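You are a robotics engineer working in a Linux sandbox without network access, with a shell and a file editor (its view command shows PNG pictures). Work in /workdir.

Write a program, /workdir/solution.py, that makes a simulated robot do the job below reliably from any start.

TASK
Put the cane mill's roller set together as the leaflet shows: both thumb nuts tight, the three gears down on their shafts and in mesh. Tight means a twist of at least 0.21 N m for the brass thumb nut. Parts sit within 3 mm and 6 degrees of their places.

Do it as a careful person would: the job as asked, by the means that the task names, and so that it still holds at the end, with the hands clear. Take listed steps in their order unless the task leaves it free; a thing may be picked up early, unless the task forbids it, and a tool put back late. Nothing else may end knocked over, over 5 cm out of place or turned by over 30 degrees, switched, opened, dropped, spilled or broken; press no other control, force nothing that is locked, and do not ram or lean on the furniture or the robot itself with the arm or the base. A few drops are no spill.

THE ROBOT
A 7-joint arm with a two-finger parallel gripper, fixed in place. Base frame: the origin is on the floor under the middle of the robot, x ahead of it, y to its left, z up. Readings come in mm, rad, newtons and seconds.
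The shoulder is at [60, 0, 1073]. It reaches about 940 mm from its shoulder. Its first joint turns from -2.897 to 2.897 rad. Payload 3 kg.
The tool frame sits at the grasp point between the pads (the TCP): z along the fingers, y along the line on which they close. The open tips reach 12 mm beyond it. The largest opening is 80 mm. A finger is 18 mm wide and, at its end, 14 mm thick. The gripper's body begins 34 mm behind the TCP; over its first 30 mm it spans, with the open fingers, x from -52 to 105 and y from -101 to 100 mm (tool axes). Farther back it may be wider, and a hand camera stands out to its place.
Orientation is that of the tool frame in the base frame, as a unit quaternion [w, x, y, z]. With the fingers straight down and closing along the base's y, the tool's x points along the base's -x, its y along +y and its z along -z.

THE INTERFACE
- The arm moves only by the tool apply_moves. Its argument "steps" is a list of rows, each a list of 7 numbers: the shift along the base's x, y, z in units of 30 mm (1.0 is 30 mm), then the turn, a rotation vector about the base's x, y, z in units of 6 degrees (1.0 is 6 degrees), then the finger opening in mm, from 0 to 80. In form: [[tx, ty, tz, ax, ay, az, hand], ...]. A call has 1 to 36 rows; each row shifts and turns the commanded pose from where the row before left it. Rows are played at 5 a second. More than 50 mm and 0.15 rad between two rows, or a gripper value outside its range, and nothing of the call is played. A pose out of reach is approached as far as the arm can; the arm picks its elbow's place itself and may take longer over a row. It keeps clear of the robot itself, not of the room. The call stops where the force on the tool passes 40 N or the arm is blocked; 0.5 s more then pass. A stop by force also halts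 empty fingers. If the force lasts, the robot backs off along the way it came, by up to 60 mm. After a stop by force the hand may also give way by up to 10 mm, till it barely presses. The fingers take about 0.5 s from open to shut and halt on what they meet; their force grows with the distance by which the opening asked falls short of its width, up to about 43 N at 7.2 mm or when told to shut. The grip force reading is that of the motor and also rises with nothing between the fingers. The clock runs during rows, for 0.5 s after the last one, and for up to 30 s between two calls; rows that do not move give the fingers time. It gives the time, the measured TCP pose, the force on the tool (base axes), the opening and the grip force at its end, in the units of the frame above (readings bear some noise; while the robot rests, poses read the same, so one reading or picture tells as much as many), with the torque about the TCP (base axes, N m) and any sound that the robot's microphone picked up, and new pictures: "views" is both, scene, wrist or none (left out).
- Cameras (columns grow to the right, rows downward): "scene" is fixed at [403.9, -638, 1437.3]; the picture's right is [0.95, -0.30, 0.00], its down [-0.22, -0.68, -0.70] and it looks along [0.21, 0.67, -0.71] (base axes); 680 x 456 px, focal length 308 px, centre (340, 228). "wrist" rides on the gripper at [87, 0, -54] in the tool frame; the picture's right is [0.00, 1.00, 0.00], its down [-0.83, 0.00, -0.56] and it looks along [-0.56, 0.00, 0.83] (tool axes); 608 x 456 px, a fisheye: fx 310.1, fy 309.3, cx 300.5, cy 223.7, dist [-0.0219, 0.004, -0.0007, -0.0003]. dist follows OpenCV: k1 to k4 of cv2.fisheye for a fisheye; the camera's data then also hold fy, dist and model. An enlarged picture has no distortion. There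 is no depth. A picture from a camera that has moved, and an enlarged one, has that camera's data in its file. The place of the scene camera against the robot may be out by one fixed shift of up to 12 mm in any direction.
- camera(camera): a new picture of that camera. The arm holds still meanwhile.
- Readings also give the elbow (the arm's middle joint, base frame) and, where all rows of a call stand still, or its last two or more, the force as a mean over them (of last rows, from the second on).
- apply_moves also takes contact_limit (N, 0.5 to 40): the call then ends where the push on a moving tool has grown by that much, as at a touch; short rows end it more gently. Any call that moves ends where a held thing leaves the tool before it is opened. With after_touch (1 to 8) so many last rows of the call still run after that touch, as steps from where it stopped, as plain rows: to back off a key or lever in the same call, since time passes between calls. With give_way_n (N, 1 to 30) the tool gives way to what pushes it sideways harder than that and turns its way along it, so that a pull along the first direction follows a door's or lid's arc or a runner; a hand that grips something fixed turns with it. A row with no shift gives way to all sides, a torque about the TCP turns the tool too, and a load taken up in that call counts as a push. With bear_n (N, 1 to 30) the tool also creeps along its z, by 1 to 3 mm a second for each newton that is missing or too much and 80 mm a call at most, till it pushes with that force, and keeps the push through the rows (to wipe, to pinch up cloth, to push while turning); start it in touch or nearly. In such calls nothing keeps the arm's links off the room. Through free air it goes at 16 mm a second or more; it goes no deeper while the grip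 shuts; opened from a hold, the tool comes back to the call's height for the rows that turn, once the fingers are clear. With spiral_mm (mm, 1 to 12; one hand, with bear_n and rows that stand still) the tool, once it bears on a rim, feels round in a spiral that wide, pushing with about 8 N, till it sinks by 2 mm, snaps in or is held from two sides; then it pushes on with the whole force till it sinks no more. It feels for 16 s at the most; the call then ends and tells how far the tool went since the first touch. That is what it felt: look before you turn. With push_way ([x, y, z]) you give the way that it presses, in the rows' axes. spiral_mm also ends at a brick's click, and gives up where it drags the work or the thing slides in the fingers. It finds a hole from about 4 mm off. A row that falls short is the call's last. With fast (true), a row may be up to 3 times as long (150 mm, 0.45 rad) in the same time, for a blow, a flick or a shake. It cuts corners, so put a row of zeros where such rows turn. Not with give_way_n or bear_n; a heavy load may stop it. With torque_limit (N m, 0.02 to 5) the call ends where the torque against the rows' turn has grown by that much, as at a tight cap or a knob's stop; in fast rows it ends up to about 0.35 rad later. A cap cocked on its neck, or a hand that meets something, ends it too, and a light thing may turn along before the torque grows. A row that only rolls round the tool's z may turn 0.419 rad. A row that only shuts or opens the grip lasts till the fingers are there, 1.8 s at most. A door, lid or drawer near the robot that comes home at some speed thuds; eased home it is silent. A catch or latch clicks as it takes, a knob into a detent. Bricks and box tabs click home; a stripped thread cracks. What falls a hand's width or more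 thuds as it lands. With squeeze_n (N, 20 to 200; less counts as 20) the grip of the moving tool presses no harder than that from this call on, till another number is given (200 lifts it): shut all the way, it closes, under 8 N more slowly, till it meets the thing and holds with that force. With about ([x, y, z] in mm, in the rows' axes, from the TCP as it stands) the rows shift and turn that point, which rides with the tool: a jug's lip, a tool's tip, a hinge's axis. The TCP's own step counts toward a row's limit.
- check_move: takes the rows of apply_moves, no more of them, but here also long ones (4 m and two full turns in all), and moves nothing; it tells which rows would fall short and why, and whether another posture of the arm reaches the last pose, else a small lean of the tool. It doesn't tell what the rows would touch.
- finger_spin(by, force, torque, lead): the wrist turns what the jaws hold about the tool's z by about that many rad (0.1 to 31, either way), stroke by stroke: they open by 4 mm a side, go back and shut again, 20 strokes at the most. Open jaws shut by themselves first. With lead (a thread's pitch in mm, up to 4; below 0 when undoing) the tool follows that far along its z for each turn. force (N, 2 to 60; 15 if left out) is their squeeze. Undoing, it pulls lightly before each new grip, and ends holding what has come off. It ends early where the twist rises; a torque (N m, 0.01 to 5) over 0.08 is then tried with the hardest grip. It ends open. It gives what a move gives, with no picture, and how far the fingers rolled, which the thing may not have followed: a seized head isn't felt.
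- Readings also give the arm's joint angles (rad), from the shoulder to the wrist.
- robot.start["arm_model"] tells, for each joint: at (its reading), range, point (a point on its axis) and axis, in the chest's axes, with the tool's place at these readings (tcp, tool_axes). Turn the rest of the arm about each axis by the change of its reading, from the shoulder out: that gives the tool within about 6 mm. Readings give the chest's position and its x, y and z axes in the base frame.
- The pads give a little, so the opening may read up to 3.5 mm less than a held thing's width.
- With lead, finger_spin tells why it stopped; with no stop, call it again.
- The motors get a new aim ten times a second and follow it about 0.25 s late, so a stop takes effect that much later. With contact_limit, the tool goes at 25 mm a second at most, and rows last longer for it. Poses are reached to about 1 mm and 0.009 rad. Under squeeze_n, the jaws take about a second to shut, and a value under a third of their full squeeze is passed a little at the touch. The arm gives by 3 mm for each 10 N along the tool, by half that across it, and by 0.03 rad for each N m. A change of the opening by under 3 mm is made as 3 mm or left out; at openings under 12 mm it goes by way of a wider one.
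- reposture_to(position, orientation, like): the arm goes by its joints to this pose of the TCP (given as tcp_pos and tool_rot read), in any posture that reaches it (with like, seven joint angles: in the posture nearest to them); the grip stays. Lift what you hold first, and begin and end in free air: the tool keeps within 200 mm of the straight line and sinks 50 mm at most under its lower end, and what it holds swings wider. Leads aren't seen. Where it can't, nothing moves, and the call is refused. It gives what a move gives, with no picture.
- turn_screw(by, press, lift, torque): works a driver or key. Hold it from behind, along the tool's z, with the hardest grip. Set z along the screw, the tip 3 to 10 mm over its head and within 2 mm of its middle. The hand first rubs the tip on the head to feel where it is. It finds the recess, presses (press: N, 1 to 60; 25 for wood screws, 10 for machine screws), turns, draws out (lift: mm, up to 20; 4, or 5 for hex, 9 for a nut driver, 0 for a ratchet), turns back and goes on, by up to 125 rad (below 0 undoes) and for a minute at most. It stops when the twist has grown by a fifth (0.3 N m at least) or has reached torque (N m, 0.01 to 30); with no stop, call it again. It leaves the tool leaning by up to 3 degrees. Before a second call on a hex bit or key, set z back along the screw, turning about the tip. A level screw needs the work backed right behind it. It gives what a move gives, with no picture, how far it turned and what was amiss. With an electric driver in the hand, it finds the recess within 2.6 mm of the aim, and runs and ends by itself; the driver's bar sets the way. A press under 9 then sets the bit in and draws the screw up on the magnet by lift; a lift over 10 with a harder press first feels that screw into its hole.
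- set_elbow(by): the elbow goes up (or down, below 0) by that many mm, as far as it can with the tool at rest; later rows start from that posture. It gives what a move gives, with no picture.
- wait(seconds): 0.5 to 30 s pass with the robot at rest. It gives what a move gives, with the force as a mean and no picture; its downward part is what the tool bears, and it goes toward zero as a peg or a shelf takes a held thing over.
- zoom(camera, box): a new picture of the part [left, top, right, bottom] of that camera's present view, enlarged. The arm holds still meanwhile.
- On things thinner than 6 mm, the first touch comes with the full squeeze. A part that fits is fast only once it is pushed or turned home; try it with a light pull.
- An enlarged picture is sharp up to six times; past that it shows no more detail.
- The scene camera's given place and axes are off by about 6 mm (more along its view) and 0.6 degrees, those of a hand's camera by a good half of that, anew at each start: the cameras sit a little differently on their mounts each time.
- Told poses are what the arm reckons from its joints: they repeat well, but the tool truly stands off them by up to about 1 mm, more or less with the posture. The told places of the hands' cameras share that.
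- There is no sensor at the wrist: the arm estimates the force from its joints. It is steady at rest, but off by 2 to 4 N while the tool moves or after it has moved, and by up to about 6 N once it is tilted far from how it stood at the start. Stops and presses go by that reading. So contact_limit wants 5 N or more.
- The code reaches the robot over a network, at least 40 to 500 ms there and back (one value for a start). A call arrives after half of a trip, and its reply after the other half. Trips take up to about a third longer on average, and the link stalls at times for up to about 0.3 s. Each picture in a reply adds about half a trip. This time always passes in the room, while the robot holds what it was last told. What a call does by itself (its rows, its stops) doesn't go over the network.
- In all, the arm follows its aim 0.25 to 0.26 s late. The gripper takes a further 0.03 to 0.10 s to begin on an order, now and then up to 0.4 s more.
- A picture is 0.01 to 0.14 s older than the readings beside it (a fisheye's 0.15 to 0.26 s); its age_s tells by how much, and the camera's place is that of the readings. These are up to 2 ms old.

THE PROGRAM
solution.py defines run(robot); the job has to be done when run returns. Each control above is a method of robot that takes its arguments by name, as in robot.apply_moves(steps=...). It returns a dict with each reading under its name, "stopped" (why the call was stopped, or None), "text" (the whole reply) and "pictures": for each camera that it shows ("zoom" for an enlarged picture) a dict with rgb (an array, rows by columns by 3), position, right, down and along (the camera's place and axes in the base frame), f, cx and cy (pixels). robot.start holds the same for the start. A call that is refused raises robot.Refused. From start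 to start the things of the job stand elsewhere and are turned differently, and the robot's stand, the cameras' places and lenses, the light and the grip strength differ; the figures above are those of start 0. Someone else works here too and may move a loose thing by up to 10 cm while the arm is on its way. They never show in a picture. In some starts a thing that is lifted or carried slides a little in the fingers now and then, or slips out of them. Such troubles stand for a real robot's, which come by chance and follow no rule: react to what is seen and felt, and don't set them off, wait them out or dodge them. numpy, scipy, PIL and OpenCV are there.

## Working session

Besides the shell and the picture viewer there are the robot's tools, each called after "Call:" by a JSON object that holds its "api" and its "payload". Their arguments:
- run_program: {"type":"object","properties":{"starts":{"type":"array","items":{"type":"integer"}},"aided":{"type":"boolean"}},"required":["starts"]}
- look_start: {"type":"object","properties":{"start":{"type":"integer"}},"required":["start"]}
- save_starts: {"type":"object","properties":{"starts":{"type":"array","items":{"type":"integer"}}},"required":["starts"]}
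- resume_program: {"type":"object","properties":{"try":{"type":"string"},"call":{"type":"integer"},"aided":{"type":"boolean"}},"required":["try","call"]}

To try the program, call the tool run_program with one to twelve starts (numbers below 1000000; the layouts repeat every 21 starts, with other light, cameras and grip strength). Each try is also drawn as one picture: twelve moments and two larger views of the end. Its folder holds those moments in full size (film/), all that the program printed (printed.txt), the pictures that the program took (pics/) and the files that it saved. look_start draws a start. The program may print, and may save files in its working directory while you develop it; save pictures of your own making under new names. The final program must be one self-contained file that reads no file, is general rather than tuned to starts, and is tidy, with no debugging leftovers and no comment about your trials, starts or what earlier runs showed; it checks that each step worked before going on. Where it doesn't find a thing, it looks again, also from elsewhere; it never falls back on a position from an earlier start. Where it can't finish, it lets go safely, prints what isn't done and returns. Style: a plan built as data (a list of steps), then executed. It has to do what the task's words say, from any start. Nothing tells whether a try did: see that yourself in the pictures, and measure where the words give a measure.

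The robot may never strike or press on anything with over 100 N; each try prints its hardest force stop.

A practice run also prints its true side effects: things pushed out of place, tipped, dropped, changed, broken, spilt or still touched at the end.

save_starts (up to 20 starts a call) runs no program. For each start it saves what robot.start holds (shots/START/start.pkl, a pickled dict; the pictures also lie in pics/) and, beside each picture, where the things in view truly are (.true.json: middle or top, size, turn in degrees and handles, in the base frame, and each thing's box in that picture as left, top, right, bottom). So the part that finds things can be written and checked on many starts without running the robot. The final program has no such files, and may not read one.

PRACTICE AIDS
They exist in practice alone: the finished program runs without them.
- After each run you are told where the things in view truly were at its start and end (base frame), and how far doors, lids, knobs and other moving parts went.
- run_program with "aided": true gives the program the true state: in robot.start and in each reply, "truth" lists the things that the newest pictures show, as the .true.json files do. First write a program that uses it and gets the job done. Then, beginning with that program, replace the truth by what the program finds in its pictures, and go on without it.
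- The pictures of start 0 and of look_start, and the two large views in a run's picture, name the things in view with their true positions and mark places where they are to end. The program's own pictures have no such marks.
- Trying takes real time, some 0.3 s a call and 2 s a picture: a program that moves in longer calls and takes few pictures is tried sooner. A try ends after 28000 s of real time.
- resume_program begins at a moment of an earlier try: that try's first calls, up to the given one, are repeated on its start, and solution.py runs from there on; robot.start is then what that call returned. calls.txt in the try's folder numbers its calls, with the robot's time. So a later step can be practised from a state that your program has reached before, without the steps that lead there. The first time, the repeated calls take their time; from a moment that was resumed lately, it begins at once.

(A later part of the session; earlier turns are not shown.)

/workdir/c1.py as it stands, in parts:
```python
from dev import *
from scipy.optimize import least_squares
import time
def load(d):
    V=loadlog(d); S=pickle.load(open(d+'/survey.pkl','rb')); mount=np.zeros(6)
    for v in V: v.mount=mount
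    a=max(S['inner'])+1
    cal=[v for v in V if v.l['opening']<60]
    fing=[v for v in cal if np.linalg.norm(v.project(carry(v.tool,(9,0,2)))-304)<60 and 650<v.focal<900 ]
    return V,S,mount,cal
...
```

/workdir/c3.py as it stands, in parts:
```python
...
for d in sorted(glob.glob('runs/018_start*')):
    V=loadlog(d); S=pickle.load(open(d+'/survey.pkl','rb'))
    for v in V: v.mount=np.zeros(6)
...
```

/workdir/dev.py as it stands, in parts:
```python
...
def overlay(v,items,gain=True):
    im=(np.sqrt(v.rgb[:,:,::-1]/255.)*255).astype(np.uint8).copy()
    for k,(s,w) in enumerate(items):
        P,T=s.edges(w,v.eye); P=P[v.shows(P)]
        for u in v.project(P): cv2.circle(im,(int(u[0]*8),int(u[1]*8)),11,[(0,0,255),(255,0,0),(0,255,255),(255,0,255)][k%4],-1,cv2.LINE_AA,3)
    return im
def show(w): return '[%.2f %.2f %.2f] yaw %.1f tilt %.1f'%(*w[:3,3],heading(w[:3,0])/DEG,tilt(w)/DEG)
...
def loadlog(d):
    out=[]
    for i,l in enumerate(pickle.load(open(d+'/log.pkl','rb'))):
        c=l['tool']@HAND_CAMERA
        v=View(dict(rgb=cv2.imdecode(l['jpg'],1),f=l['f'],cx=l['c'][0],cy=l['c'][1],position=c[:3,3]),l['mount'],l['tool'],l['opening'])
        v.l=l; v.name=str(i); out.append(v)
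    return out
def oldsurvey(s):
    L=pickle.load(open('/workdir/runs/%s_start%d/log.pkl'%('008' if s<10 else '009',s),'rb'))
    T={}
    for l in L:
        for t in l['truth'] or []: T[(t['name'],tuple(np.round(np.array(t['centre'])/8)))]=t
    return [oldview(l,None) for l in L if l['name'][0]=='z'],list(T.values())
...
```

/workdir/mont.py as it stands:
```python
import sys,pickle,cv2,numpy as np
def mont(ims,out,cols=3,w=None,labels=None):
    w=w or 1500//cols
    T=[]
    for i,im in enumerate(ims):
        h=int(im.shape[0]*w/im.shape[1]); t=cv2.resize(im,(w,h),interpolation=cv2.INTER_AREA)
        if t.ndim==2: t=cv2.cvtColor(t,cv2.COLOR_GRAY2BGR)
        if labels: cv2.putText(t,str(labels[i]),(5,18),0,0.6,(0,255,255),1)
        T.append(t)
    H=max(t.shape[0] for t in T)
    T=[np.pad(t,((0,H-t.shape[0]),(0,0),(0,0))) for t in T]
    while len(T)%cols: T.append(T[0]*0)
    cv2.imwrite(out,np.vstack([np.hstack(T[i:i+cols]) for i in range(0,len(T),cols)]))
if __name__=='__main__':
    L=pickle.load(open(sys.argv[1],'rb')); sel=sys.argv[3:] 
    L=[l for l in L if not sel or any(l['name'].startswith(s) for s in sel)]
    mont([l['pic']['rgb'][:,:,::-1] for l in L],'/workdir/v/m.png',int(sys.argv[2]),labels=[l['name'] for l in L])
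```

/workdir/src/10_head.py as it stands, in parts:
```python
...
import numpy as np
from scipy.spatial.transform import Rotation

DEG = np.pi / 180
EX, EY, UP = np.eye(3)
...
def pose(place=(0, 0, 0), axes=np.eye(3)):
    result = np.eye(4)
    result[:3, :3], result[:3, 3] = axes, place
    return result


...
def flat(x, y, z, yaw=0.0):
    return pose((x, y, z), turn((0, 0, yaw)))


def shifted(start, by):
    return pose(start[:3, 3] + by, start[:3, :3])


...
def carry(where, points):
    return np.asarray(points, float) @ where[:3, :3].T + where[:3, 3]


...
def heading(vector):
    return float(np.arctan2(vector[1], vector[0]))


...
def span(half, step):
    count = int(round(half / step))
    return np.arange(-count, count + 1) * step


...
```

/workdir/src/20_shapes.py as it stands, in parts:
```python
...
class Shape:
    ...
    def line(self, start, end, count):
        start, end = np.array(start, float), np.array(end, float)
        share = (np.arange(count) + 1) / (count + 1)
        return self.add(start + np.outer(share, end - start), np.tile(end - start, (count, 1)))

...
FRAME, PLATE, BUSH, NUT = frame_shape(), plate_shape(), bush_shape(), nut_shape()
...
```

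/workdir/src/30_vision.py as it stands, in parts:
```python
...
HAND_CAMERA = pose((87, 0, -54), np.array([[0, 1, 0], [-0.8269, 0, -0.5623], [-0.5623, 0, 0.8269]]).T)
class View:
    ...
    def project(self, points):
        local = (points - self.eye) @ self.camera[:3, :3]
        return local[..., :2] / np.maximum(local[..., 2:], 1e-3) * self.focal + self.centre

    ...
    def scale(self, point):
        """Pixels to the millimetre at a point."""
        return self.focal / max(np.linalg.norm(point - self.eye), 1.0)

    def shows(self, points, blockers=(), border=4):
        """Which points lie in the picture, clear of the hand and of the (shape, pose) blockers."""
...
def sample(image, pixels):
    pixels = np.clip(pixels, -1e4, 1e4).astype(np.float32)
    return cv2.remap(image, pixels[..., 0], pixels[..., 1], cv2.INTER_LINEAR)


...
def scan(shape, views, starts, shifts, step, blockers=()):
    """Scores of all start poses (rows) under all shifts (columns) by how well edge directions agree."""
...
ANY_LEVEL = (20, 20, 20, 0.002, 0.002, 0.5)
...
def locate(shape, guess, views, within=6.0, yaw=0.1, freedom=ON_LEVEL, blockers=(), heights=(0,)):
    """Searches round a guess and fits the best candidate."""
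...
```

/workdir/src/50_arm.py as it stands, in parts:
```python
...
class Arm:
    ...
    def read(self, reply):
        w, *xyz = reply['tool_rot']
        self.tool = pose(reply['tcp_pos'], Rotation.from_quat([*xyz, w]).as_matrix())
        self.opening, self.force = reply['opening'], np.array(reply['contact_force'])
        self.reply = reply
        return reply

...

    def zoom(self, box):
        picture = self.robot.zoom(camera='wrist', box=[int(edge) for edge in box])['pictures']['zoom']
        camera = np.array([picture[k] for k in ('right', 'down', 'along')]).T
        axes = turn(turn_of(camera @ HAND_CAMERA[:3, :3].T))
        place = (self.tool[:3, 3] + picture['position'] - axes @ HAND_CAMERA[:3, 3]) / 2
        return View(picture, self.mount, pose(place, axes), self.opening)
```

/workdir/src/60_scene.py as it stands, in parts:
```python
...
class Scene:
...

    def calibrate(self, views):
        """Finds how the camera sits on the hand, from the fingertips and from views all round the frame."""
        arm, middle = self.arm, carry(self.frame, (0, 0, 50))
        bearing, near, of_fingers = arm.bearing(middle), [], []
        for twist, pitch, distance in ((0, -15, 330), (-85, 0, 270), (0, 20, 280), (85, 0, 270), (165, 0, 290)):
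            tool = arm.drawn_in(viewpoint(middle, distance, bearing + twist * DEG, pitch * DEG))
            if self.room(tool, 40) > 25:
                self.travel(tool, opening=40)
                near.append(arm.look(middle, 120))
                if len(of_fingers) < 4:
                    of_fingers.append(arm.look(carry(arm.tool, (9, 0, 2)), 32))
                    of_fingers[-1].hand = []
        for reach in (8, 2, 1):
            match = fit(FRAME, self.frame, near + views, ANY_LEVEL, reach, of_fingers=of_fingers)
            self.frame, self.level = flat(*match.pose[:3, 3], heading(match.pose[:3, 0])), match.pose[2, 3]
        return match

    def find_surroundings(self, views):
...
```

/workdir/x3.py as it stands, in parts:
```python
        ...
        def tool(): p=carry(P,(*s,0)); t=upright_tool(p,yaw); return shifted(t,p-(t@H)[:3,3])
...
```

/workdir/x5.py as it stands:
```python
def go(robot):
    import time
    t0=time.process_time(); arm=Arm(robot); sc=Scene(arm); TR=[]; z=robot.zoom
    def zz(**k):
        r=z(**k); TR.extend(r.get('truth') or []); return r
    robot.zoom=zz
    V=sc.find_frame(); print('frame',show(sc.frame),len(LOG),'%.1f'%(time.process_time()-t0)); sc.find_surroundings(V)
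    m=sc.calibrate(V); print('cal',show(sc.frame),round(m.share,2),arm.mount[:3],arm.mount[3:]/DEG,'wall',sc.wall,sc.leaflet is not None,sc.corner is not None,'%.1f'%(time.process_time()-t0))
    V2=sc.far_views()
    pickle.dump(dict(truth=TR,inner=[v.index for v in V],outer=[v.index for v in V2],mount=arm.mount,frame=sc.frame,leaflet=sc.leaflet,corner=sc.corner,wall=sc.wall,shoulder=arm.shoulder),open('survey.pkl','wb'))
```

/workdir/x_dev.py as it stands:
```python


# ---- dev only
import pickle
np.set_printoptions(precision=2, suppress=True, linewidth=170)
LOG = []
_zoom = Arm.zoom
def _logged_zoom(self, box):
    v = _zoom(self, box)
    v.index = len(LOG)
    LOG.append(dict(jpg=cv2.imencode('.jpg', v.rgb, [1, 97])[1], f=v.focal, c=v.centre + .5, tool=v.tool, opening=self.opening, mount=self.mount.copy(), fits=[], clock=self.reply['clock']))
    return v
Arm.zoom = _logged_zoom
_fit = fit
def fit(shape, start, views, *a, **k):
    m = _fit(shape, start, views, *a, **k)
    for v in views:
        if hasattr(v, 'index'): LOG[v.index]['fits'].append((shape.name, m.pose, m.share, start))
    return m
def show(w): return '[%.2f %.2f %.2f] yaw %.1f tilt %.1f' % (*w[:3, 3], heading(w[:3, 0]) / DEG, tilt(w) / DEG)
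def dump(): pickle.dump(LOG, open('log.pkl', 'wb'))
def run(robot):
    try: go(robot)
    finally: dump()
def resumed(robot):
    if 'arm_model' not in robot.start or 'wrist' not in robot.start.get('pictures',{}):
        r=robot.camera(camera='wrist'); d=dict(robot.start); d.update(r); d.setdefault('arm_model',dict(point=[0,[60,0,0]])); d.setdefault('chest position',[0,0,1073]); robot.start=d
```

```bash
cd /workdir; python3 - <<'E'
def sub(f,a,b):
    s=open(f).read(); assert s.count(a)==1,(f,a,s.count(a)); open(f,'w').write(s.replace(a,b))
sub('src/10_head.py','from scipy.spatial','from scipy.optimize import least_squares\nfrom scipy.spatial')
sub('src/60_scene.py','''        for reach in (8, 2, 1):
            match = fit(FRAME, self.frame, near + views, ANY_LEVEL, reach, of_fingers=of_fingers)
            self.frame, self.level = flat(*match.pose[:3, 3], heading(match.pose[:3, 0])), match.pose[2, 3]
        return match
''','''        match = fit_mount(self.frame, near, of_fingers)
        if match.share > 0.6:
            self.frame, self.level = levelled(match.pose), match.pose[2, 3]
        return match
''')
sub('src/60_scene.py','def calibrate(self, views):','def calibrate(self):')
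sub('src/10_head.py','''def shifted(''','''def levelled(where):
    return flat(*where[:3, 3], heading(where[:3, 0]))


def shifted(''')
open('src/40_find.py','a').write('''

def fit_mount(frame, views, of_fingers):
    """Adjusts the camera's mount till the views agree on the frame and on the fingertips."""
    mount, points = views[0].mount, FRAME.points[::9]
    marks = [view.project(carry(locate(FRAME, frame, [view], 20, 0.05, ANY_LEVEL).pose, points)) for view in views]

    def misses(values):
        mount[:] = values[4:]
        placed = carry(flat(*values[:4]), points)
        return np.concatenate([(view.project(placed) - mark).ravel() / view.scale(values[:3])
                               for view, mark in zip(views, marks)] + [mount / (4, 4, 4, 0.006, 0.006, 0.006)])

    values = least_squares(misses, np.r_[frame[:3, 3], heading(frame[:3, 0]), mount], loss='soft_l1').x
    depths = span(7, 0.5)
    scores = sum(scan(view.fingers, [view], [view.tool], np.outer(depths, view.tool[:3, 2]), 0.8) for view in of_fingers)
    depth = depths[scores.argmax()]
    mount[:] = values[4:] - np.r_[depth * HAND_CAMERA[2, :3], 0, 0, 0]
    frame = shifted(flat(*values[:4]), depth * UP)
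    for reach in (2.5, 1):
        match = fit(FRAME, frame, views, ANY_LEVEL, reach, of_fingers=of_fingers)
        frame = match.pose
    return match
''')
sub('src/50_arm.py','''    def zoom(self, box):
''','''    def settle(self):
        """Lets the arm come to rest, since a picture is older than the readings beside it."""
        if self.moved:
            self.read(self.robot.wait(seconds=0.5))
            self.moved = False

    def zoom(self, box):
        self.settle()
''')
sub('src/50_arm.py','''        self.reply = reply
''','''        self.reply, self.moved = reply, True
''')
E
sed -i 's/sc.calibrate(V)/sc.calibrate()/' x5.py; ./build.sh x_dev.py x5.py
```

```text
962 solution.py
```

Call:
{"api": "run_program", "payload": {"starts": [10,11,12,13,14,15,16,17,18,19,1,8], "aided": true}}

```text
start 10: the program ran to its end; ended at 81 s after 55 calls; force stops 0; side effects: none; picture: runs/019_start10/film.png
truly, at the start (base frame, mm): cane mill frame middle [356.0, 522.0, 800.0], turned 180.0 degrees; large mill roller middle [114.0, 535.0, 803.0], turned 43.0 degrees; brass bush middle [478.0, 310.0, 751.0], turned 40.0 degrees; large gear middle [479.0, 198.0, 755.0], turned -50.0 degrees; small mill roller middle [155.0, 729.0, 803.0], turned -122.0 degrees; brass bush middle [533.0, 245.0, 751.0], turned 40.0 degrees; small gear middle [421.0, 265.0, 755.0], turned -33.0 degrees; small mill roller middle [86.0, 792.0, 803.0], turned 85.0 degrees; brass bush middle [602.0, 155.0, 751.0], turned 53.0 degrees; small gear middle [536.0, 131.0, 755.0], turned -16.0 degrees; bearing plate middle [670.0, 221.0, 770.0], turned 94.0 degrees; brass thumb nut middle [-71.0, 725.0, 749.0], turned 161.0 degrees; brass thumb nut middle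 [193.0, 623.0, 753.0], turned 156.0 degrees; roller tray middle [117.0, 682.0, 748.0], turned -45.0 degrees; gear tray middle [556.0, 265.0, 748.0], turned -50.0 degrees
truly, at the end (base frame, mm): cane mill frame middle [356.0, 522.0, 800.0], turned 180.0 degrees; large mill roller middle [114.0, 535.0, 803.0], turned 43.0 degrees; brass bush middle [478.0, 310.0, 751.0], turned 40.0 degrees; large gear middle [479.0, 198.0, 755.0], turned -50.0 degrees; small mill roller middle [155.0, 729.0, 803.0], turned -122.0 degrees; brass bush middle [533.0, 245.0, 751.0], turned 40.0 degrees; small gear middle [421.0, 265.0, 755.0], turned -33.0 degrees; small mill roller middle [86.0, 792.0, 803.0], turned 85.0 degrees; brass bush middle [602.0, 155.0, 751.0], turned 53.0 degrees; small gear middle [536.0, 131.0, 755.0], turned -16.0 degrees; bearing plate middle [670.0, 221.0, 770.0], turned 94.0 degrees; brass thumb nut middle [-71.0, 725.0, 749.0], turned 161.0 degrees; brass thumb nut middle [193.0, 623.0, 753.0], turned 156.0 degrees; roller tray middle [117.0, 682.0, 748.0], turned -45.0 degrees
frame [354.02 523.19 744.02] yaw 179.5 tilt 0.0 5 3.9
cal [355.93 524.25 740.53] yaw 179.5 tilt 0.0 0.9 [-2.3   1.72  3.14] [0.28 0.19 0.03] wall -140.0 True True 6.2

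start 11: the program ran to its end; ended at 68 s after 59 calls; force stops 0; side effects: none; picture: runs/019_start11/film.png
truly, at the start (base frame, mm): cane mill frame middle [615.0, -52.0, 800.0], turned -179.0 degrees; large mill roller middle [497.0, 60.0, 799.0], turned -180.0 degrees; brass bush middle [630.0, -233.0, 751.0], turned -4.0 degrees; large gear middle [552.0, -313.0, 755.0], turned -94.0 degrees; small mill roller middle [489.0, 398.0, 803.0], turned -52.0 degrees; brass bush middle [624.0, -318.0, 751.0], turned -4.0 degrees; small gear middle [558.0, -225.0, 755.0], turned -77.0 degrees; small mill roller middle [665.0, 323.0, 803.0], turned -132.0 degrees; brass bush middle [601.0, -395.0, 751.0], turned -130.0 degrees; small gear middle [523.0, -423.0, 755.0], turned -122.0 degrees; bearing plate middle [695.0, -412.0, 770.0], turned 85.0 degrees; brass thumb nut middle [542.0, 464.0, 749.0], turned 142.0 degrees; brass thumb nut middle [570.0, 378.0, 753.0], turned -146.0 degrees; gear tray middle [654.0, -320.0, 748.0], turned -94.0 degrees
truly, at the end (base frame, mm): cane mill frame middle [615.0, -52.0, 800.0], turned -179.0 degrees; large mill roller middle [497.0, 60.0, 799.0], turned -180.0 degrees; brass bush middle [630.0, -233.0, 751.0], turned -4.0 degrees; large gear middle [552.0, -313.0, 755.0], turned -94.0 degrees; small mill roller middle [489.0, 398.0, 803.0], turned -52.0 degrees; brass bush middle [624.0, -318.0, 751.0], turned -4.0 degrees; small gear middle [558.0, -225.0, 755.0], turned -77.0 degrees; small mill roller middle [665.0, 323.0, 803.0], turned -132.0 degrees; brass bush middle [601.0, -395.0, 751.0], turned -130.0 degrees; small gear middle [523.0, -423.0, 755.0], turned -122.0 degrees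; bearing plate middle [695.0, -412.0, 770.0], turned 85.0 degrees; brass thumb nut middle [542.0, 464.0, 749.0], turned 142.0 degrees; brass thumb nut middle [570.0, 378.0, 753.0], turned -146.0 degrees; roller tray middle [615.0, 300.0, 748.0], turned -90.0 degrees
frame [614.56 -50.77 738.70] yaw -178.8 tilt 0.0 6 2.9
cal [614.42 -51.20 739.46] yaw -178.8 tilt 0.0 0.94 [ 0.58  1.2  -0.63] [ 0.15 -0.1   0.11] wall -135.0 True True 5.4

start 12: the program ran to its end; ended at 92 s after 56 calls; force stops 0; side effects: none; picture: runs/019_start12/film.png
truly, at the start (base frame, mm): cane mill frame middle [468.0, 458.0, 800.0], turned -112.0 degrees; large mill roller middle [391.0, 277.0, 799.0], turned 126.0 degrees; brass bush middle [593.0, 248.0, 751.0], turned -176.0 degrees; large gear middle [575.0, 150.0, 755.0], turned -45.0 degrees; small mill roller middle [203.0, 708.0, 803.0], turned 111.0 degrees; brass bush middle [644.0, 183.0, 751.0], turned -60.0 degrees; small gear middle [513.0, 213.0, 755.0], turned -28.0 degrees; small mill roller middle [295.0, 758.0, 803.0], turned -138.0 degrees; brass bush middle [745.0, 164.0, 751.0], turned 169.0 degrees; small gear middle [637.0, 88.0, 755.0], turned -11.0 degrees; bearing plate middle [702.0, 338.0, 771.0], turned -61.0 degrees; brass thumb nut middle [279.0, 613.0, 753.0], turned 35.0 degrees; brass thumb nut middle [118.0, 773.0, 749.0], turned 152.0 degrees; gear tray middle [647.0, 223.0, 748.0], turned -45.0 degrees
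truly, at the end (base frame, mm): cane mill frame middle [468.0, 458.0, 800.0], turned -112.0 degrees; large mill roller middle [391.0, 277.0, 799.0], turned 126.0 degrees; brass bush middle [593.0, 248.0, 751.0], turned -176.0 degrees; large gear middle [575.0, 150.0, 755.0], turned -45.0 degrees; small mill roller middle [203.0, 708.0, 803.0], turned 111.0 degrees; brass bush middle [644.0, 183.0, 751.0], turned -60.0 degrees; small gear middle [513.0, 213.0, 755.0], turned -28.0 degrees; small mill roller middle [295.0, 758.0, 803.0], turned -138.0 degrees; brass bush middle [745.0, 164.0, 751.0], turned 169.0 degrees; small gear middle [637.0, 88.0, 755.0], turned -11.0 degrees; bearing plate middle [702.0, 338.0, 771.0], turned -61.0 degrees; brass thumb nut middle [279.0, 613.0, 753.0], turned 35.0 degrees; brass thumb nut middle [118.0, 773.0, 749.0], turned 152.0 degrees; roller tray middle [237.0, 628.0, 748.0], turned -51.0 degrees
frame [467.02 461.37 738.20] yaw -112.0 tilt 0.0 5 5.0
cal [467.53 458.49 740.12] yaw -111.7 tilt 0.0 0.93 [-3.43  0.04 -1.03] [ 0.04  0.13 -0.17] wall -135.0 True True 7.4

start 13: the program ran to its end; ended at 67 s after 55 calls; force stops 0; side effects: none; picture: runs/019_start13/film.png
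truly, at the start (base frame, mm): cane mill frame middle [532.0, 467.0, 800.0], turned 74.0 degrees; large mill roller middle [290.0, 468.0, 803.0], turned 161.0 degrees; brass bush middle [651.0, 265.0, 751.0], turned 37.0 degrees; large gear middle [645.0, 153.0, 755.0], turned -53.0 degrees; small mill roller middle [319.0, 591.0, 778.0], turned 137.0 degrees; brass bush middle [703.0, 197.0, 751.0], turned 37.0 degrees; small gear middle [592.0, 223.0, 755.0], turned -36.0 degrees; small mill roller middle [248.0, 783.0, 803.0], turned 19.0 degrees; brass bush middle [754.0, 129.0, 751.0], turned 37.0 degrees; small gear middle [710.0, 86.0, 755.0], turned 106.0 degrees; bearing plate middle [813.0, 197.0, 771.0], turned -57.0 degrees; brass thumb nut middle [165.0, 749.0, 749.0], turned -74.0 degrees; brass thumb nut middle [322.0, 681.0, 753.0], turned 146.0 degrees; roller tray middle [293.0, 647.0, 748.0], turned -45.0 degrees
truly, at the end (base frame, mm): cane mill frame middle [532.0, 467.0, 800.0], turned 74.0 degrees; large mill roller middle [290.0, 468.0, 803.0], turned 161.0 degrees; brass bush middle [651.0, 265.0, 751.0], turned 37.0 degrees; large gear middle [645.0, 153.0, 755.0], turned -53.0 degrees; small mill roller middle [319.0, 591.0, 778.0], turned 137.0 degrees; brass bush middle [703.0, 197.0, 751.0], turned 37.0 degrees; small gear middle [592.0, 223.0, 755.0], turned -36.0 degrees; small mill roller middle [248.0, 783.0, 803.0], turned 19.0 degrees; brass bush middle [754.0, 129.0, 751.0], turned 37.0 degrees; small gear middle [710.0, 86.0, 755.0], turned 106.0 degrees; bearing plate middle [813.0, 197.0, 771.0], turned -57.0 degrees; brass thumb nut middle [165.0, 749.0, 749.0], turned -74.0 degrees; brass thumb nut middle [322.0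, 681.0, 753.0], turned 146.0 degrees; roller tray middle [293.0, 647.0, 748.0], turned -45.0 degrees
frame [532.57 467.16 741.68] yaw 73.9 tilt 0.0 5 4.5
cal [533.10 466.53 739.91] yaw 74.0 tilt 0.0 0.88 [-0.62  1.55  2.62] [ 0.35 -0.04 -0.08] wall -135.0 True True 7.0

start 14: the program ran to its end; ended at 90 s after 55 calls; force stops 0; side effects: none; picture: runs/019_start14/film.png
truly, at the start (base frame, mm): cane mill frame middle [400.0, 554.0, 800.0], turned -152.0 degrees; large mill roller middle [237.0, 520.0, 767.0], turned 165.0 degrees; brass bush middle [642.0, 127.0, 747.0], turned 58.0 degrees; large gear middle [504.0, 221.0, 755.0], turned -45.0 degrees; small mill roller middle [77.0, 817.0, 803.0], turned 132.0 degrees; brass bush middle [555.0, 272.0, 751.0], turned 45.0 degrees; small gear middle [442.0, 284.0, 755.0], turned -28.0 degrees; small mill roller middle [209.0, 705.0, 803.0], turned -130.0 degrees; brass bush middle [589.0, 190.0, 751.0], turned -144.0 degrees; small gear middle [553.0, 140.0, 755.0], turned 33.0 degrees; bearing plate middle [696.0, 213.0, 769.0], turned 132.0 degrees; brass thumb nut middle [51.0, 767.0, 753.0], turned -138.0 degrees; brass thumb nut middle [192.0, 809.0, 753.0], turned -5.0 degrees; roller tray middle [114.0, 737.0, 748.0], turned -53.0 degrees
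truly, at the end (base frame, mm): cane mill frame middle [400.0, 554.0, 800.0], turned -152.0 degrees; large mill roller middle [237.0, 520.0, 767.0], turned 165.0 degrees; brass bush middle [642.0, 127.0, 747.0], turned 58.0 degrees; large gear middle [504.0, 221.0, 755.0], turned -45.0 degrees; small mill roller middle [77.0, 817.0, 803.0], turned 132.0 degrees; brass bush middle [555.0, 272.0, 751.0], turned 45.0 degrees; small gear middle [442.0, 284.0, 755.0], turned -28.0 degrees; small mill roller middle [209.0, 705.0, 803.0], turned -130.0 degrees; brass bush middle [589.0, 190.0, 751.0], turned -144.0 degrees; small gear middle [553.0, 140.0, 755.0], turned 33.0 degrees; bearing plate middle [696.0, 213.0, 769.0], turned 132.0 degrees; brass thumb nut middle [51.0, 767.0, 753.0], turned -138.0 degrees; brass thumb nut middle [192.0, 809.0, 753.0], turned -5.0 degrees; roller tray middle [114.0, 737.0, 748.0], turned -53.0 degrees
frame [398.18 554.21 737.89] yaw -151.6 tilt 0.0 6 1.8
cal [399.68 554.92 739.96] yaw -151.8 tilt 0.0 0.89 [0.12 1.   1.47] [-0.14 -0.22  0.12] wall -135.0 True True 4.1

start 15: the program ran to its end; ended at 78 s after 54 calls; force stops 0; side effects: none; picture: runs/019_start15/film.png
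truly, at the start (base frame, mm): cane mill frame middle [491.0, 499.0, 800.0], turned -61.0 degrees; large mill roller middle [351.0, 451.0, 767.0], turned 48.0 degrees; brass bush middle [602.0, 278.0, 751.0], turned 46.0 degrees; large gear middle [613.0, 167.0, 755.0], turned -44.0 degrees; small mill roller middle [212.0, 796.0, 765.0], turned 125.0 degrees; brass bush middle [656.0, 244.0, 751.0], turned -20.0 degrees; small gear middle [548.0, 218.0, 755.0], turned 109.0 degrees; small mill roller middle [305.0, 817.0, 765.0], turned 23.0 degrees; brass bush middle [725.0, 160.0, 751.0], turned 46.0 degrees; small gear middle [677.0, 106.0, 755.0], turned -10.0 degrees; bearing plate middle [786.0, 195.0, 770.0], turned -63.0 degrees; brass thumb nut middle [148.0, 749.0, 753.0], turned -91.0 degrees; brass thumb nut middle [275.0, 715.0, 753.0], turned -168.0 degrees; gear tray middle [684.0, 240.0, 748.0], turned -44.0 degrees
truly, at the end (base frame, mm): cane mill frame middle [491.0, 499.0, 800.0], turned -61.0 degrees; large mill roller middle [351.0, 451.0, 767.0], turned 48.0 degrees; brass bush middle [602.0, 278.0, 751.0], turned 46.0 degrees; large gear middle [613.0, 167.0, 755.0], turned -44.0 degrees; small mill roller middle [212.0, 796.0, 765.0], turned 125.0 degrees; brass bush middle [656.0, 244.0, 751.0], turned -20.0 degrees; small gear middle [548.0, 218.0, 755.0], turned 109.0 degrees; small mill roller middle [305.0, 817.0, 765.0], turned 23.0 degrees; brass bush middle [725.0, 160.0, 751.0], turned 46.0 degrees; small gear middle [677.0, 106.0, 755.0], turned -10.0 degrees; bearing plate middle [786.0, 195.0, 770.0], turned -63.0 degrees; brass thumb nut middle [148.0, 749.0, 753.0], turned -91.0 degrees; brass thumb nut middle [275.0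, 715.0, 753.0], turned -168.0 degrees; roller tray middle [266.0, 697.0, 748.0], turned -44.0 degrees
frame [493.10 502.16 742.14] yaw -60.5 tilt 0.0 6 3.0
cal [489.75 498.32 739.90] yaw -60.8 tilt 0.0 0.87 [-0.46 -2.23  1.06] [ 0.5  -0.06  0.3 ] wall -135.0 True True 5.4

start 16: the program ran to its end; ended at 84 s after 55 calls; force stops 0; side effects: none; picture: runs/019_start16/film.png
truly, at the start (base frame, mm): cane mill frame middle [617.0, -411.0, 800.0], turned -167.0 degrees; large mill roller middle [533.0, -215.0, 767.0], turned -42.0 degrees; brass bush middle [399.0, -508.0, 751.0], turned -54.0 degrees; large gear middle [288.0, -499.0, 755.0], turned -144.0 degrees; small mill roller middle [912.0, -210.0, 803.0], turned -4.0 degrees; brass bush middle [330.0, -557.0, 751.0], turned -54.0 degrees; small gear middle [360.0, -448.0, 755.0], turned -127.0 degrees; small mill roller middle [770.0, -276.0, 803.0], turned 19.0 degrees; brass bush middle [261.0, -607.0, 751.0], turned -54.0 degrees; small gear middle [209.0, -573.0, 755.0], turned 46.0 degrees; bearing plate middle [373.0, -683.0, 771.0], turned 13.0 degrees; brass thumb nut middle [805.0, -140.0, 753.0], turned -169.0 degrees; brass thumb nut middle [874.0, -56.0, 753.0], turned 60.0 degrees; gear tray middle [347.0, -582.0, 748.0], turned -144.0 degrees
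truly, at the end (base frame, mm): cane mill frame middle [617.0, -411.0, 800.0], turned -167.0 degrees; large mill roller middle [533.0, -215.0, 767.0], turned -42.0 degrees; brass bush middle [399.0, -508.0, 751.0], turned -54.0 degrees; large gear middle [288.0, -499.0, 755.0], turned -144.0 degrees; small mill roller middle [912.0, -210.0, 803.0], turned -4.0 degrees; brass bush middle [330.0, -557.0, 751.0], turned -54.0 degrees; small gear middle [360.0, -448.0, 755.0], turned -127.0 degrees; small mill roller middle [770.0, -276.0, 803.0], turned 19.0 degrees; brass bush middle [261.0, -607.0, 751.0], turned -54.0 degrees; small gear middle [209.0, -573.0, 755.0], turned 46.0 degrees; bearing plate middle [373.0, -683.0, 771.0], turned 13.0 degrees; brass thumb nut middle [805.0, -140.0, 753.0], turned -169.0 degrees; brass thumb nut middle [874.0, -56.0, 753.0], turned 60.0 degrees; roller tray middle [803.0, -148.0, 748.0], turned -135.0 degrees
frame [619.17 -411.13 737.73] yaw -166.6 tilt 0.0 5 3.8
cal [615.60 -410.21 739.79] yaw -166.9 tilt 0.0 0.9 [-0.35 -3.92 -0.32] [-0.18 -0.16 -0.13] wall -140.0 True True 6.4

start 17: the program ran to its end; ended at 116 s after 64 calls; force stops 0; side effects: none; picture: runs/019_start17/film.png
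truly, at the start (base frame, mm): cane mill frame middle [774.0, 62.0, 800.0], turned -162.0 degrees; large mill roller middle [559.0, 129.0, 799.0], turned 77.0 degrees; brass bush middle [724.0, -160.0, 751.0], turned 158.0 degrees; large gear middle [610.0, -262.0, 755.0], turned -97.0 degrees; small mill roller middle [667.0, 576.0, 761.0], turned 8.0 degrees; brass bush middle [682.0, -271.0, 751.0], turned -7.0 degrees; small gear middle [621.0, -174.0, 755.0], turned -80.0 degrees; small mill roller middle [784.0, 477.0, 803.0], turned -110.0 degrees; brass bush middle [671.0, -355.0, 751.0], turned -7.0 degrees; small gear middle [600.0, -349.0, 755.0], turned -63.0 degrees; bearing plate middle [810.0, -336.0, 770.0], turned 138.0 degrees; brass thumb nut middle [582.0, 387.0, 753.0], turned -93.0 degrees; brass thumb nut middle [693.0, 399.0, 753.0], turned 104.0 degrees; gear tray middle [711.0, -274.0, 748.0], turned -97.0 degrees
truly, at the end (base frame, mm): cane mill frame middle [774.0, 62.0, 800.0], turned -162.0 degrees; large mill roller middle [559.0, 129.0, 799.0], turned 77.0 degrees; brass bush middle [724.0, -160.0, 751.0], turned 158.0 degrees; large gear middle [610.0, -262.0, 755.0], turned -97.0 degrees; small mill roller middle [667.0, 576.0, 761.0], turned 8.0 degrees; brass bush middle [682.0, -271.0, 751.0], turned -7.0 degrees; small gear middle [621.0, -174.0, 755.0], turned -80.0 degrees; small mill roller middle [784.0, 477.0, 803.0], turned -110.0 degrees; brass bush middle [671.0, -355.0, 751.0], turned -7.0 degrees; small gear middle [600.0, -349.0, 755.0], turned -63.0 degrees; bearing plate middle [810.0, -336.0, 770.0], turned 138.0 degrees; brass thumb nut middle [582.0, 387.0, 753.0], turned -93.0 degrees; brass thumb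 nut middle [693.0, 399.0, 753.0], turned 104.0 degrees; roller tray middle [727.0, 351.0, 748.0], turned -80.0 degrees
frame [775.19 58.09 743.48] yaw -162.5 tilt 0.0 8 8.2
cal [773.14 62.83 739.80] yaw -161.8 tilt 0.0 0.88 [ 0.97  1.16 -1.5 ] [0.58 0.39 0.27] wall -130.0 False True 10.5

start 18: the program ran to its end; ended at 94 s after 68 calls; force stops 0; side effects: none; picture: runs/019_start18/film.png
truly, at the start (base frame, mm): cane mill frame middle [427.0, 561.0, 800.0], turned 49.0 degrees; large mill roller middle [187.0, 642.0, 803.0], turned -160.0 degrees; brass bush middle [566.0, 420.0, 751.0], turned 7.0 degrees; large gear middle [546.0, 225.0, 755.0], turned -44.0 degrees; small mill roller middle [88.0, 714.0, 803.0], turned -172.0 degrees; brass bush middle [595.0, 277.0, 751.0], turned 46.0 degrees; small gear middle [482.0, 285.0, 755.0], turned -27.0 degrees; small mill roller middle [282.0, 826.0, 803.0], turned -127.0 degrees; brass bush middle [672.0, 218.0, 751.0], turned -149.0 degrees; small gear middle [612.0, 150.0, 755.0], turned 163.0 degrees; bearing plate middle [743.0, 343.0, 771.0], turned -35.0 degrees; brass thumb nut middle [92.0, 806.0, 753.0], turned 131.0 degrees; brass thumb nut middle [162.0, 786.0, 753.0], turned -129.0 degrees; gear tray middle [616.0, 298.0, 748.0], turned -44.0 degrees
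truly, at the end (base frame, mm): cane mill frame middle [427.0, 561.0, 800.0], turned 49.0 degrees; large mill roller middle [187.0, 642.0, 803.0], turned -160.0 degrees; brass bush middle [566.0, 420.0, 751.0], turned 7.0 degrees; large gear middle [546.0, 225.0, 755.0], turned -44.0 degrees; small mill roller middle [88.0, 714.0, 803.0], turned -172.0 degrees; brass bush middle [595.0, 277.0, 751.0], turned 46.0 degrees; small gear middle [482.0, 285.0, 755.0], turned -27.0 degrees; small mill roller middle [282.0, 826.0, 803.0], turned -127.0 degrees; brass bush middle [672.0, 218.0, 751.0], turned -149.0 degrees; small gear middle [612.0, 150.0, 755.0], turned 163.0 degrees; bearing plate middle [743.0, 343.0, 771.0], turned -35.0 degrees; brass thumb nut middle [92.0, 806.0, 753.0], turned 131.0 degrees; brass thumb nut middle [162.0, 786.0, 753.0], turned -129.0 degrees; roller tray middle [211.0, 765.0, 748.0], turned -42.0 degrees
frame [428.12 563.15 736.12] yaw 48.9 tilt 0.0 9 8.3
cal [428.22 560.61 740.18] yaw 48.7 tilt 0.0 0.91 [ 0.34  0.89 -1.99] [-0.01 -0.15  0.2 ] wall -135.0 True True 10.8

start 19: the program ran to its end; ended at 99 s after 65 calls; force stops 0; side effects: none; picture: runs/019_start19/film.png
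truly, at the start (base frame, mm): cane mill frame middle [725.0, 96.0, 800.0], turned -102.0 degrees; large mill roller middle [587.0, 159.0, 799.0], turned 46.0 degrees; brass bush middle [661.0, -139.0, 751.0], turned -52.0 degrees; large gear middle [574.0, -251.0, 755.0], turned -74.0 degrees; small mill roller middle [731.0, 513.0, 803.0], turned -125.0 degrees; brass bush middle [644.0, -231.0, 751.0], turned 16.0 degrees; small gear middle [747.0, -103.0, 755.0], turned -150.0 degrees; small mill roller middle [579.0, 415.0, 803.0], turned -60.0 degrees; brass bush middle [667.0, -313.0, 751.0], turned 16.0 degrees; small gear middle [598.0, -336.0, 755.0], turned -40.0 degrees; bearing plate middle [764.0, -296.0, 770.0], turned -66.0 degrees; brass thumb nut middle [776.0, 372.0, 753.0], turned -34.0 degrees; brass thumb nut middle [601.0, 562.0, 749.0], turned 96.0 degrees; gear tray middle [673.0, -223.0, 748.0], turned -74.0 degrees
truly, at the end (base frame, mm): cane mill frame middle [725.0, 96.0, 800.0], turned -102.0 degrees; large mill roller middle [587.0, 159.0, 799.0], turned 46.0 degrees; brass bush middle [661.0, -139.0, 751.0], turned -52.0 degrees; large gear middle [574.0, -251.0, 755.0], turned -74.0 degrees; small mill roller middle [731.0, 513.0, 803.0], turned -125.0 degrees; brass bush middle [644.0, -231.0, 751.0], turned 16.0 degrees; small gear middle [747.0, -103.0, 755.0], turned -150.0 degrees; small mill roller middle [579.0, 415.0, 803.0], turned -60.0 degrees; brass bush middle [667.0, -313.0, 751.0], turned 16.0 degrees; small gear middle [598.0, -336.0, 755.0], turned -40.0 degrees; bearing plate middle [764.0, -296.0, 770.0], turned -66.0 degrees; brass thumb nut middle [776.0, 372.0, 753.0], turned -34.0 degrees; brass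 thumb nut middle [601.0, 562.0, 749.0], turned 96.0 degrees; roller tray middle [665.0, 400.0, 748.0], turned -90.0 degrees
frame [726.85 97.84 745.32] yaw -102.1 tilt 0.0 9 8.8
cal [724.10 96.87 739.82] yaw -101.9 tilt 0.0 0.94 [-0.53 -1.79  2.66] [ 0.48  0.04 -0.14] wall -145.0 True True 11.2

start 1: the program ran to its end; ended at 64 s after 56 calls; force stops 0; side effects: none; picture: runs/019_start1/film.png
truly, at the start (base frame, mm): cane mill frame middle [664.0, -57.0, 800.0], turned -27.0 degrees; large mill roller middle [701.0, 64.0, 767.0], turned -159.0 degrees; brass bush middle [636.0, -266.0, 751.0], turned 2.0 degrees; large gear middle [567.0, -354.0, 755.0], turned -88.0 degrees; small mill roller middle [699.0, 389.0, 803.0], turned 89.0 degrees; brass bush middle [639.0, -351.0, 751.0], turned 2.0 degrees; small gear middle [564.0, -266.0, 755.0], turned -71.0 degrees; small mill roller middle [717.0, 150.0, 803.0], turned -173.0 degrees; brass bush middle [642.0, -436.0, 751.0], turned 2.0 degrees; small gear middle [570.0, -442.0, 755.0], turned -54.0 degrees; bearing plate middle [747.0, -442.0, 770.0], turned -141.0 degrees; brass thumb nut middle [589.0, 360.0, 753.0], turned -174.0 degrees; brass thumb nut middle [696.0, 263.0, 753.0], turned -131.0 degrees
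truly, at the end (base frame, mm): cane mill frame middle [664.0, -57.0, 800.0], turned -27.0 degrees; large mill roller middle [701.0, 64.0, 767.0], turned -159.0 degrees; brass bush middle [636.0, -266.0, 751.0], turned 2.0 degrees; large gear middle [567.0, -354.0, 755.0], turned -88.0 degrees; small mill roller middle [699.0, 389.0, 803.0], turned 89.0 degrees; brass bush middle [639.0, -351.0, 751.0], turned 2.0 degrees; small gear middle [564.0, -266.0, 755.0], turned -71.0 degrees; small mill roller middle [717.0, 150.0, 803.0], turned -173.0 degrees; brass bush middle [642.0, -436.0, 751.0], turned 2.0 degrees; small gear middle [570.0, -442.0, 755.0], turned -54.0 degrees; bearing plate middle [747.0, -442.0, 770.0], turned -141.0 degrees; brass thumb nut middle [589.0, 360.0, 753.0], turned -174.0 degrees; brass thumb nut middle [696.0, 263.0, 753.0], turned -131.0 degrees; roller tray middle [667.0, 260.0, 748.0], turned -87.0 degrees
frame [664.53 -60.14 739.99] yaw -26.9 tilt 0.0 6 2.4
cal [662.55 -57.70 740.21] yaw -26.7 tilt 0.0 0.81 [ 1.96 -3.25 -0.41] [ 0.1   0.03 -0.08] wall -130.0 True True 4.9

start 8: the program ran to its end; ended at 63 s after 56 calls; force stops 0; side effects: none; picture: runs/019_start8/film.png
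truly, at the start (base frame, mm): cane mill frame middle [394.0, 475.0, 800.0], turned -159.0 degrees; large mill roller middle [177.0, 598.0, 803.0], turned -63.0 degrees; brass bush middle [548.0, 305.0, 751.0], turned 51.0 degrees; large gear middle [568.0, 195.0, 755.0], turned -39.0 degrees; small mill roller middle [274.0, 652.0, 803.0], turned -44.0 degrees; brass bush middle [586.0, 266.0, 751.0], turned -50.0 degrees; small gear middle [500.0, 251.0, 755.0], turned -22.0 degrees; brass bush middle [707.0, 191.0, 751.0], turned 19.0 degrees; small gear middle [634.0, 126.0, 755.0], turned 129.0 degrees; bearing plate middle [637.0, 354.0, 771.0], turned 104.0 degrees; brass thumb nut middle [130.0, 757.0, 753.0], turned 179.0 degrees; brass thumb nut middle [55.0, 737.0, 753.0], turned -69.0 degrees; gear tray middle [632.0, 274.0, 748.0], turned -39.0 degrees
truly, at the end (base frame, mm): cane mill frame middle [394.0, 475.0, 800.0], turned -159.0 degrees; large mill roller middle [177.0, 598.0, 803.0], turned -63.0 degrees; brass bush middle [548.0, 305.0, 751.0], turned 51.0 degrees; large gear middle [568.0, 195.0, 755.0], turned -39.0 degrees; small mill roller middle [274.0, 652.0, 803.0], turned -44.0 degrees; brass bush middle [586.0, 266.0, 751.0], turned -50.0 degrees; small gear middle [500.0, 251.0, 755.0], turned -22.0 degrees; small mill roller middle [185.0, 864.0, 803.0], turned -102.0 degrees; brass bush middle [707.0, 191.0, 751.0], turned 19.0 degrees; small gear middle [634.0, 126.0, 755.0], turned 129.0 degrees; bearing plate middle [637.0, 354.0, 771.0], turned 104.0 degrees; brass thumb nut middle [130.0, 757.0, 753.0], turned 179.0 degrees; brass thumb nut middle [55.0, 737.0, 753.0], turned -69.0 degrees; roller tray middle [191.0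, 704.0, 748.0], turned -48.0 degrees
frame [397.40 473.57 743.69] yaw -158.9 tilt 0.0 5 3.8
cal [393.13 475.44 739.60] yaw -158.9 tilt 0.0 0.93 [ 1.38 -2.1   3.74] [0.16 0.38 0.16] wall -135.0 True True 6.1
```

```bash
cd /workdir
cat >> dev.py <<'E'
def survey(s):
    d='/workdir/runs/%s_start%d'%('019' if s in (1,8) or s>=10 else '018',s)
    V=loadlog(d); S=pickle.load(open(d+'/survey.pkl','rb')); mount=S['mount'].copy()
    for v in V: v.mount=mount
    if '018' in d:
        c='/workdir/runs/018_start%d/recal.pkl'%s
        if not os.path.exists(c):
            cal=[v for v in V if v.l['opening']<60]; fing=cal[1:8:2][:4]; near=[v for v in cal if v not in fing]
            for v in fing: v.hand=[]
            mount[:]=0; m=fit_mount(S['frame'],near,fing); print(s,show(m.pose),m.share); pickle.dump((mount,levelled(m.pose)),open(c,'wb'))
        mount[:],S['frame']=pickle.load(open(c,'rb'))
    T={}
    for t in S['truth']:
        if not any(n==t['name'] and np.linalg.norm(np.subtract(t['centre'],x['centre']))<8 for (n,_),x in T.items()): T[(t['name'],len(T))]=t
    S['truth']=list(T.values()); S['inner']=[V[i] for i in S['inner']]; S['outer']=[V[i] for i in S['outer']]; S['all']=V; S['mount']=mount
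    return S
E
cat > c4.py <<'E'
from dev import *
for s in range(20):
    S=survey(s); T=S['truth']
    print(s,len(S['inner']),len(S['outer']),len([t for t in T if t['name'] not in('leaflet',) and 'tray' not in t['name']]),[(t['name'][:9],t['tilt'],t['foot_top_z']) for t in T if t['tilt']>0.5 and 'leaf' not in t['name']])
print(T[0],[t for t in T if 'tray' in t['name']])
S=survey(13); mont([overlay(v,[]) for v in S['inner'][:5]+S['outer']],'v/m.png',5,300)
E
python3 c4.py
```

```text
0 [689.91 -2.06 740.37] yaw -174.7 tilt 0.2 0.9060446780551905
0 5 5 13 [('small mil', 106, [726.0, 806.0])]
1 5 5 13 [('large mil', 90, [734.0, 800.0]), ('bearing p', 2, [752.0, 788.0])]
2 [423.89 518.67 740.87] yaw -128.5 tilt 0.1 0.818242343541944
2 5 5 13 [('bearing p', 2, [753.0, 788.0])]
3 [494.18 527.55 740.22] yaw 126.4 tilt 0.1 0.9097449313276651
3 5 5 13 [('large mil', 90, [730.0, 803.0]), ('small mil', 105, [727.0, 804.0]), ('bearing p', 1, [754.0, 787.0])]
4 [770.14 149.30 739.58] yaw 69.1 tilt 0.2 0.8450134770889488
4 5 5 13 [('small mil', 90, [732.0, 789.0]), ('bearing p', 1, [754.0, 787.0])]
5 [765.49 100.99 740.16] yaw 29.5 tilt 0.2 0.8935888962326504
5 5 5 13 []
6 [406.02 545.14 739.65] yaw 146.7 tilt 0.0 0.720626631853786
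6 5 5 13 []
7 [476.41 -477.80 739.78] yaw -170.7 tilt 0.1 0.7485109199205824
7 5 5 13 []
8 5 5 13 []
9 [381.48 514.00 740.15] yaw 57.3 tilt 0.2 0.7551155115511551
9 5 5 13 [('small mil', 104, [729.0, 803.0]), ('bearing p', 1, [754.0, 787.0])]
10 5 5 13 [('bearing p', 2, [752.0, 788.0])]
11 5 5 13 [('bearing p', 2, [752.0, 789.0])]
12 5 5 13 []
13 5 5 13 [('small mil', 90, [749.0, 806.0])]
14 5 5 13 [('large mil', 90, [735.0, 799.0]), ('bearing p', 7, [740.0, 798.0])]
15 5 5 13 [('large mil', 90, [730.0, 803.0]), ('small mil', 90, [736.0, 794.0]), ('small mil', 90, [735.0, 794.0]), ('bearing p', 2, [752.0, 788.0])]
16 5 5 13 [('large mil', 90, [736.0, 798.0])]
17 5 5 13 [('small mil', 90, [732.0, 789.0]), ('bearing p', 3, [750.0, 791.0])]
18 5 5 13 []
19 5 5 13 [('bearing p', 2, [752.0, 789.0])]
{'name': 'cane mill frame', 'centre': [725.0, 96.0, 800.0], 'size': [220.0, 122.0, 121.0], 'yaw': -102.0, 'tilt': 0, 'foot_top_z': [740.0, 861.0]} [{'name': 'gear tray', 'centre': [673.0, -223.0, 748.0], 'size': [280.0, 310.0, 16.0], 'yaw': -74.0, 'tilt': 0, 'foot_top_z': [740.0, 756.0]}, {'name': 'roller tray', 'centre': [665.0, 400.0, 748.0], 'size': [280.0, 310.0, 17.0], 'yaw': -90.0, 'tilt': 0, 'foot_top_z': [740.0, 757.0]}]
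```

View /workdir/v/m.png

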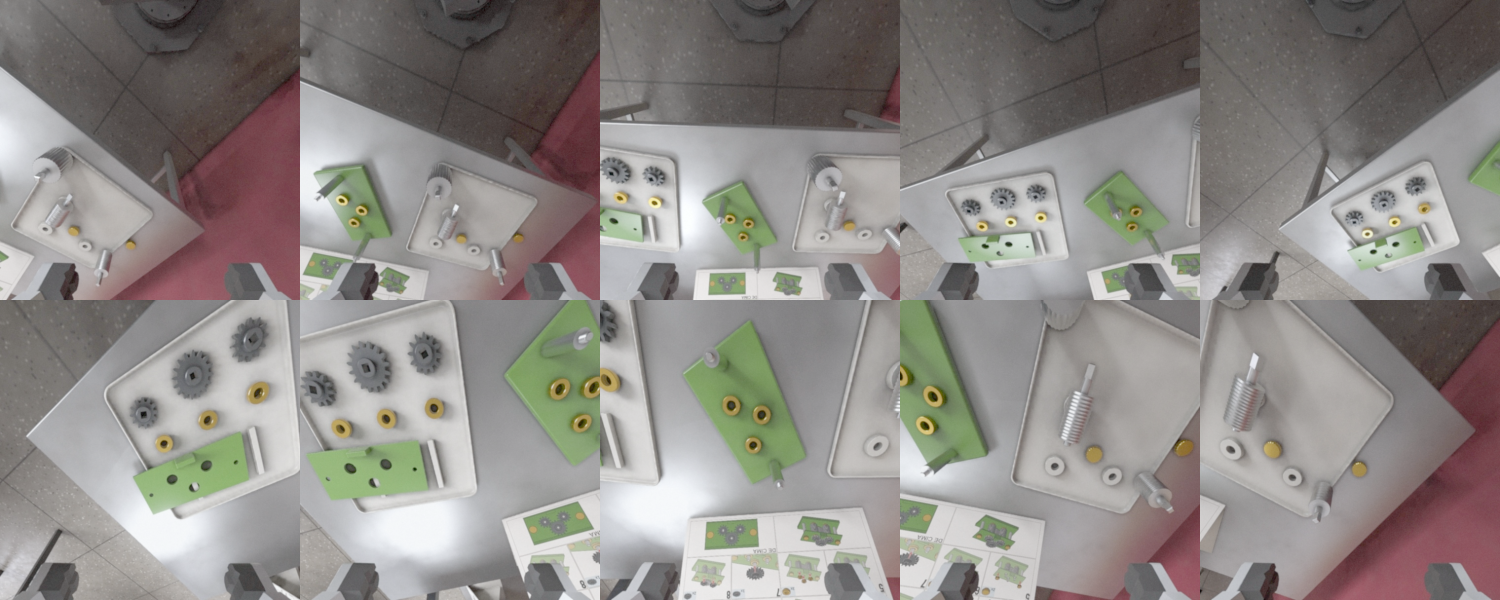

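```bash
cd /workdir; cat > c5.py <<'E'
from dev import *
out=[]
for name,z in (('roller tray',757),('gear tray',756)):
    acc=[]
    for s in range(20):
        S=survey(s); t=[t for t in S['truth'] if t['name']==name][0]; W=flat(*t['centre'][:2],z,t['yaw']*DEG)
        g=np.arange(-170,170,.5)+.25; P=np.stack([*np.meshgrid(g,-g),np.zeros((680,680))],-1); Pw=carry(W,P)
        v=max(S['outer'],key=lambda v:v.shows(Pw[::40,::40].reshape(-1,3)).sum())
        im=sample(v.rgb,v.project(Pw)).astype(float); ok=v.shows(Pw[::4,::4].reshape(-1,3)).reshape(170,170).repeat(4,0).repeat(4,1); im[~ok]=np.nan
        im/=np.nanmedian(im[100:580,100:580].reshape(-1,3),0); acc.append(im.astype(np.float32))
    m=np.nanmedian(acc,0); im=np.clip(np.nan_to_num(m)*330-150,0,255).astype(np.uint8)
    for k in range(-150,151,50):
        cv2.line(im,(340+2*k,0),(340+2*k,8),(255,0,0)); cv2.line(im,(0,340+2*k),(8,340+2*k),(255,0,0))
    out.append(im[:,:,::-1])
cv2.imwrite('v/m.png',np.hstack(out))
E
python3 c5.py 2>&1 | tail -3
```

```text
/workdir/c5.py:11: RuntimeWarning: All-NaN slice encountered
  m=np.nanmedian(acc,0); im=np.clip(np.nan_to_num(m)*330-150,0,255).astype(np.uint8)
```

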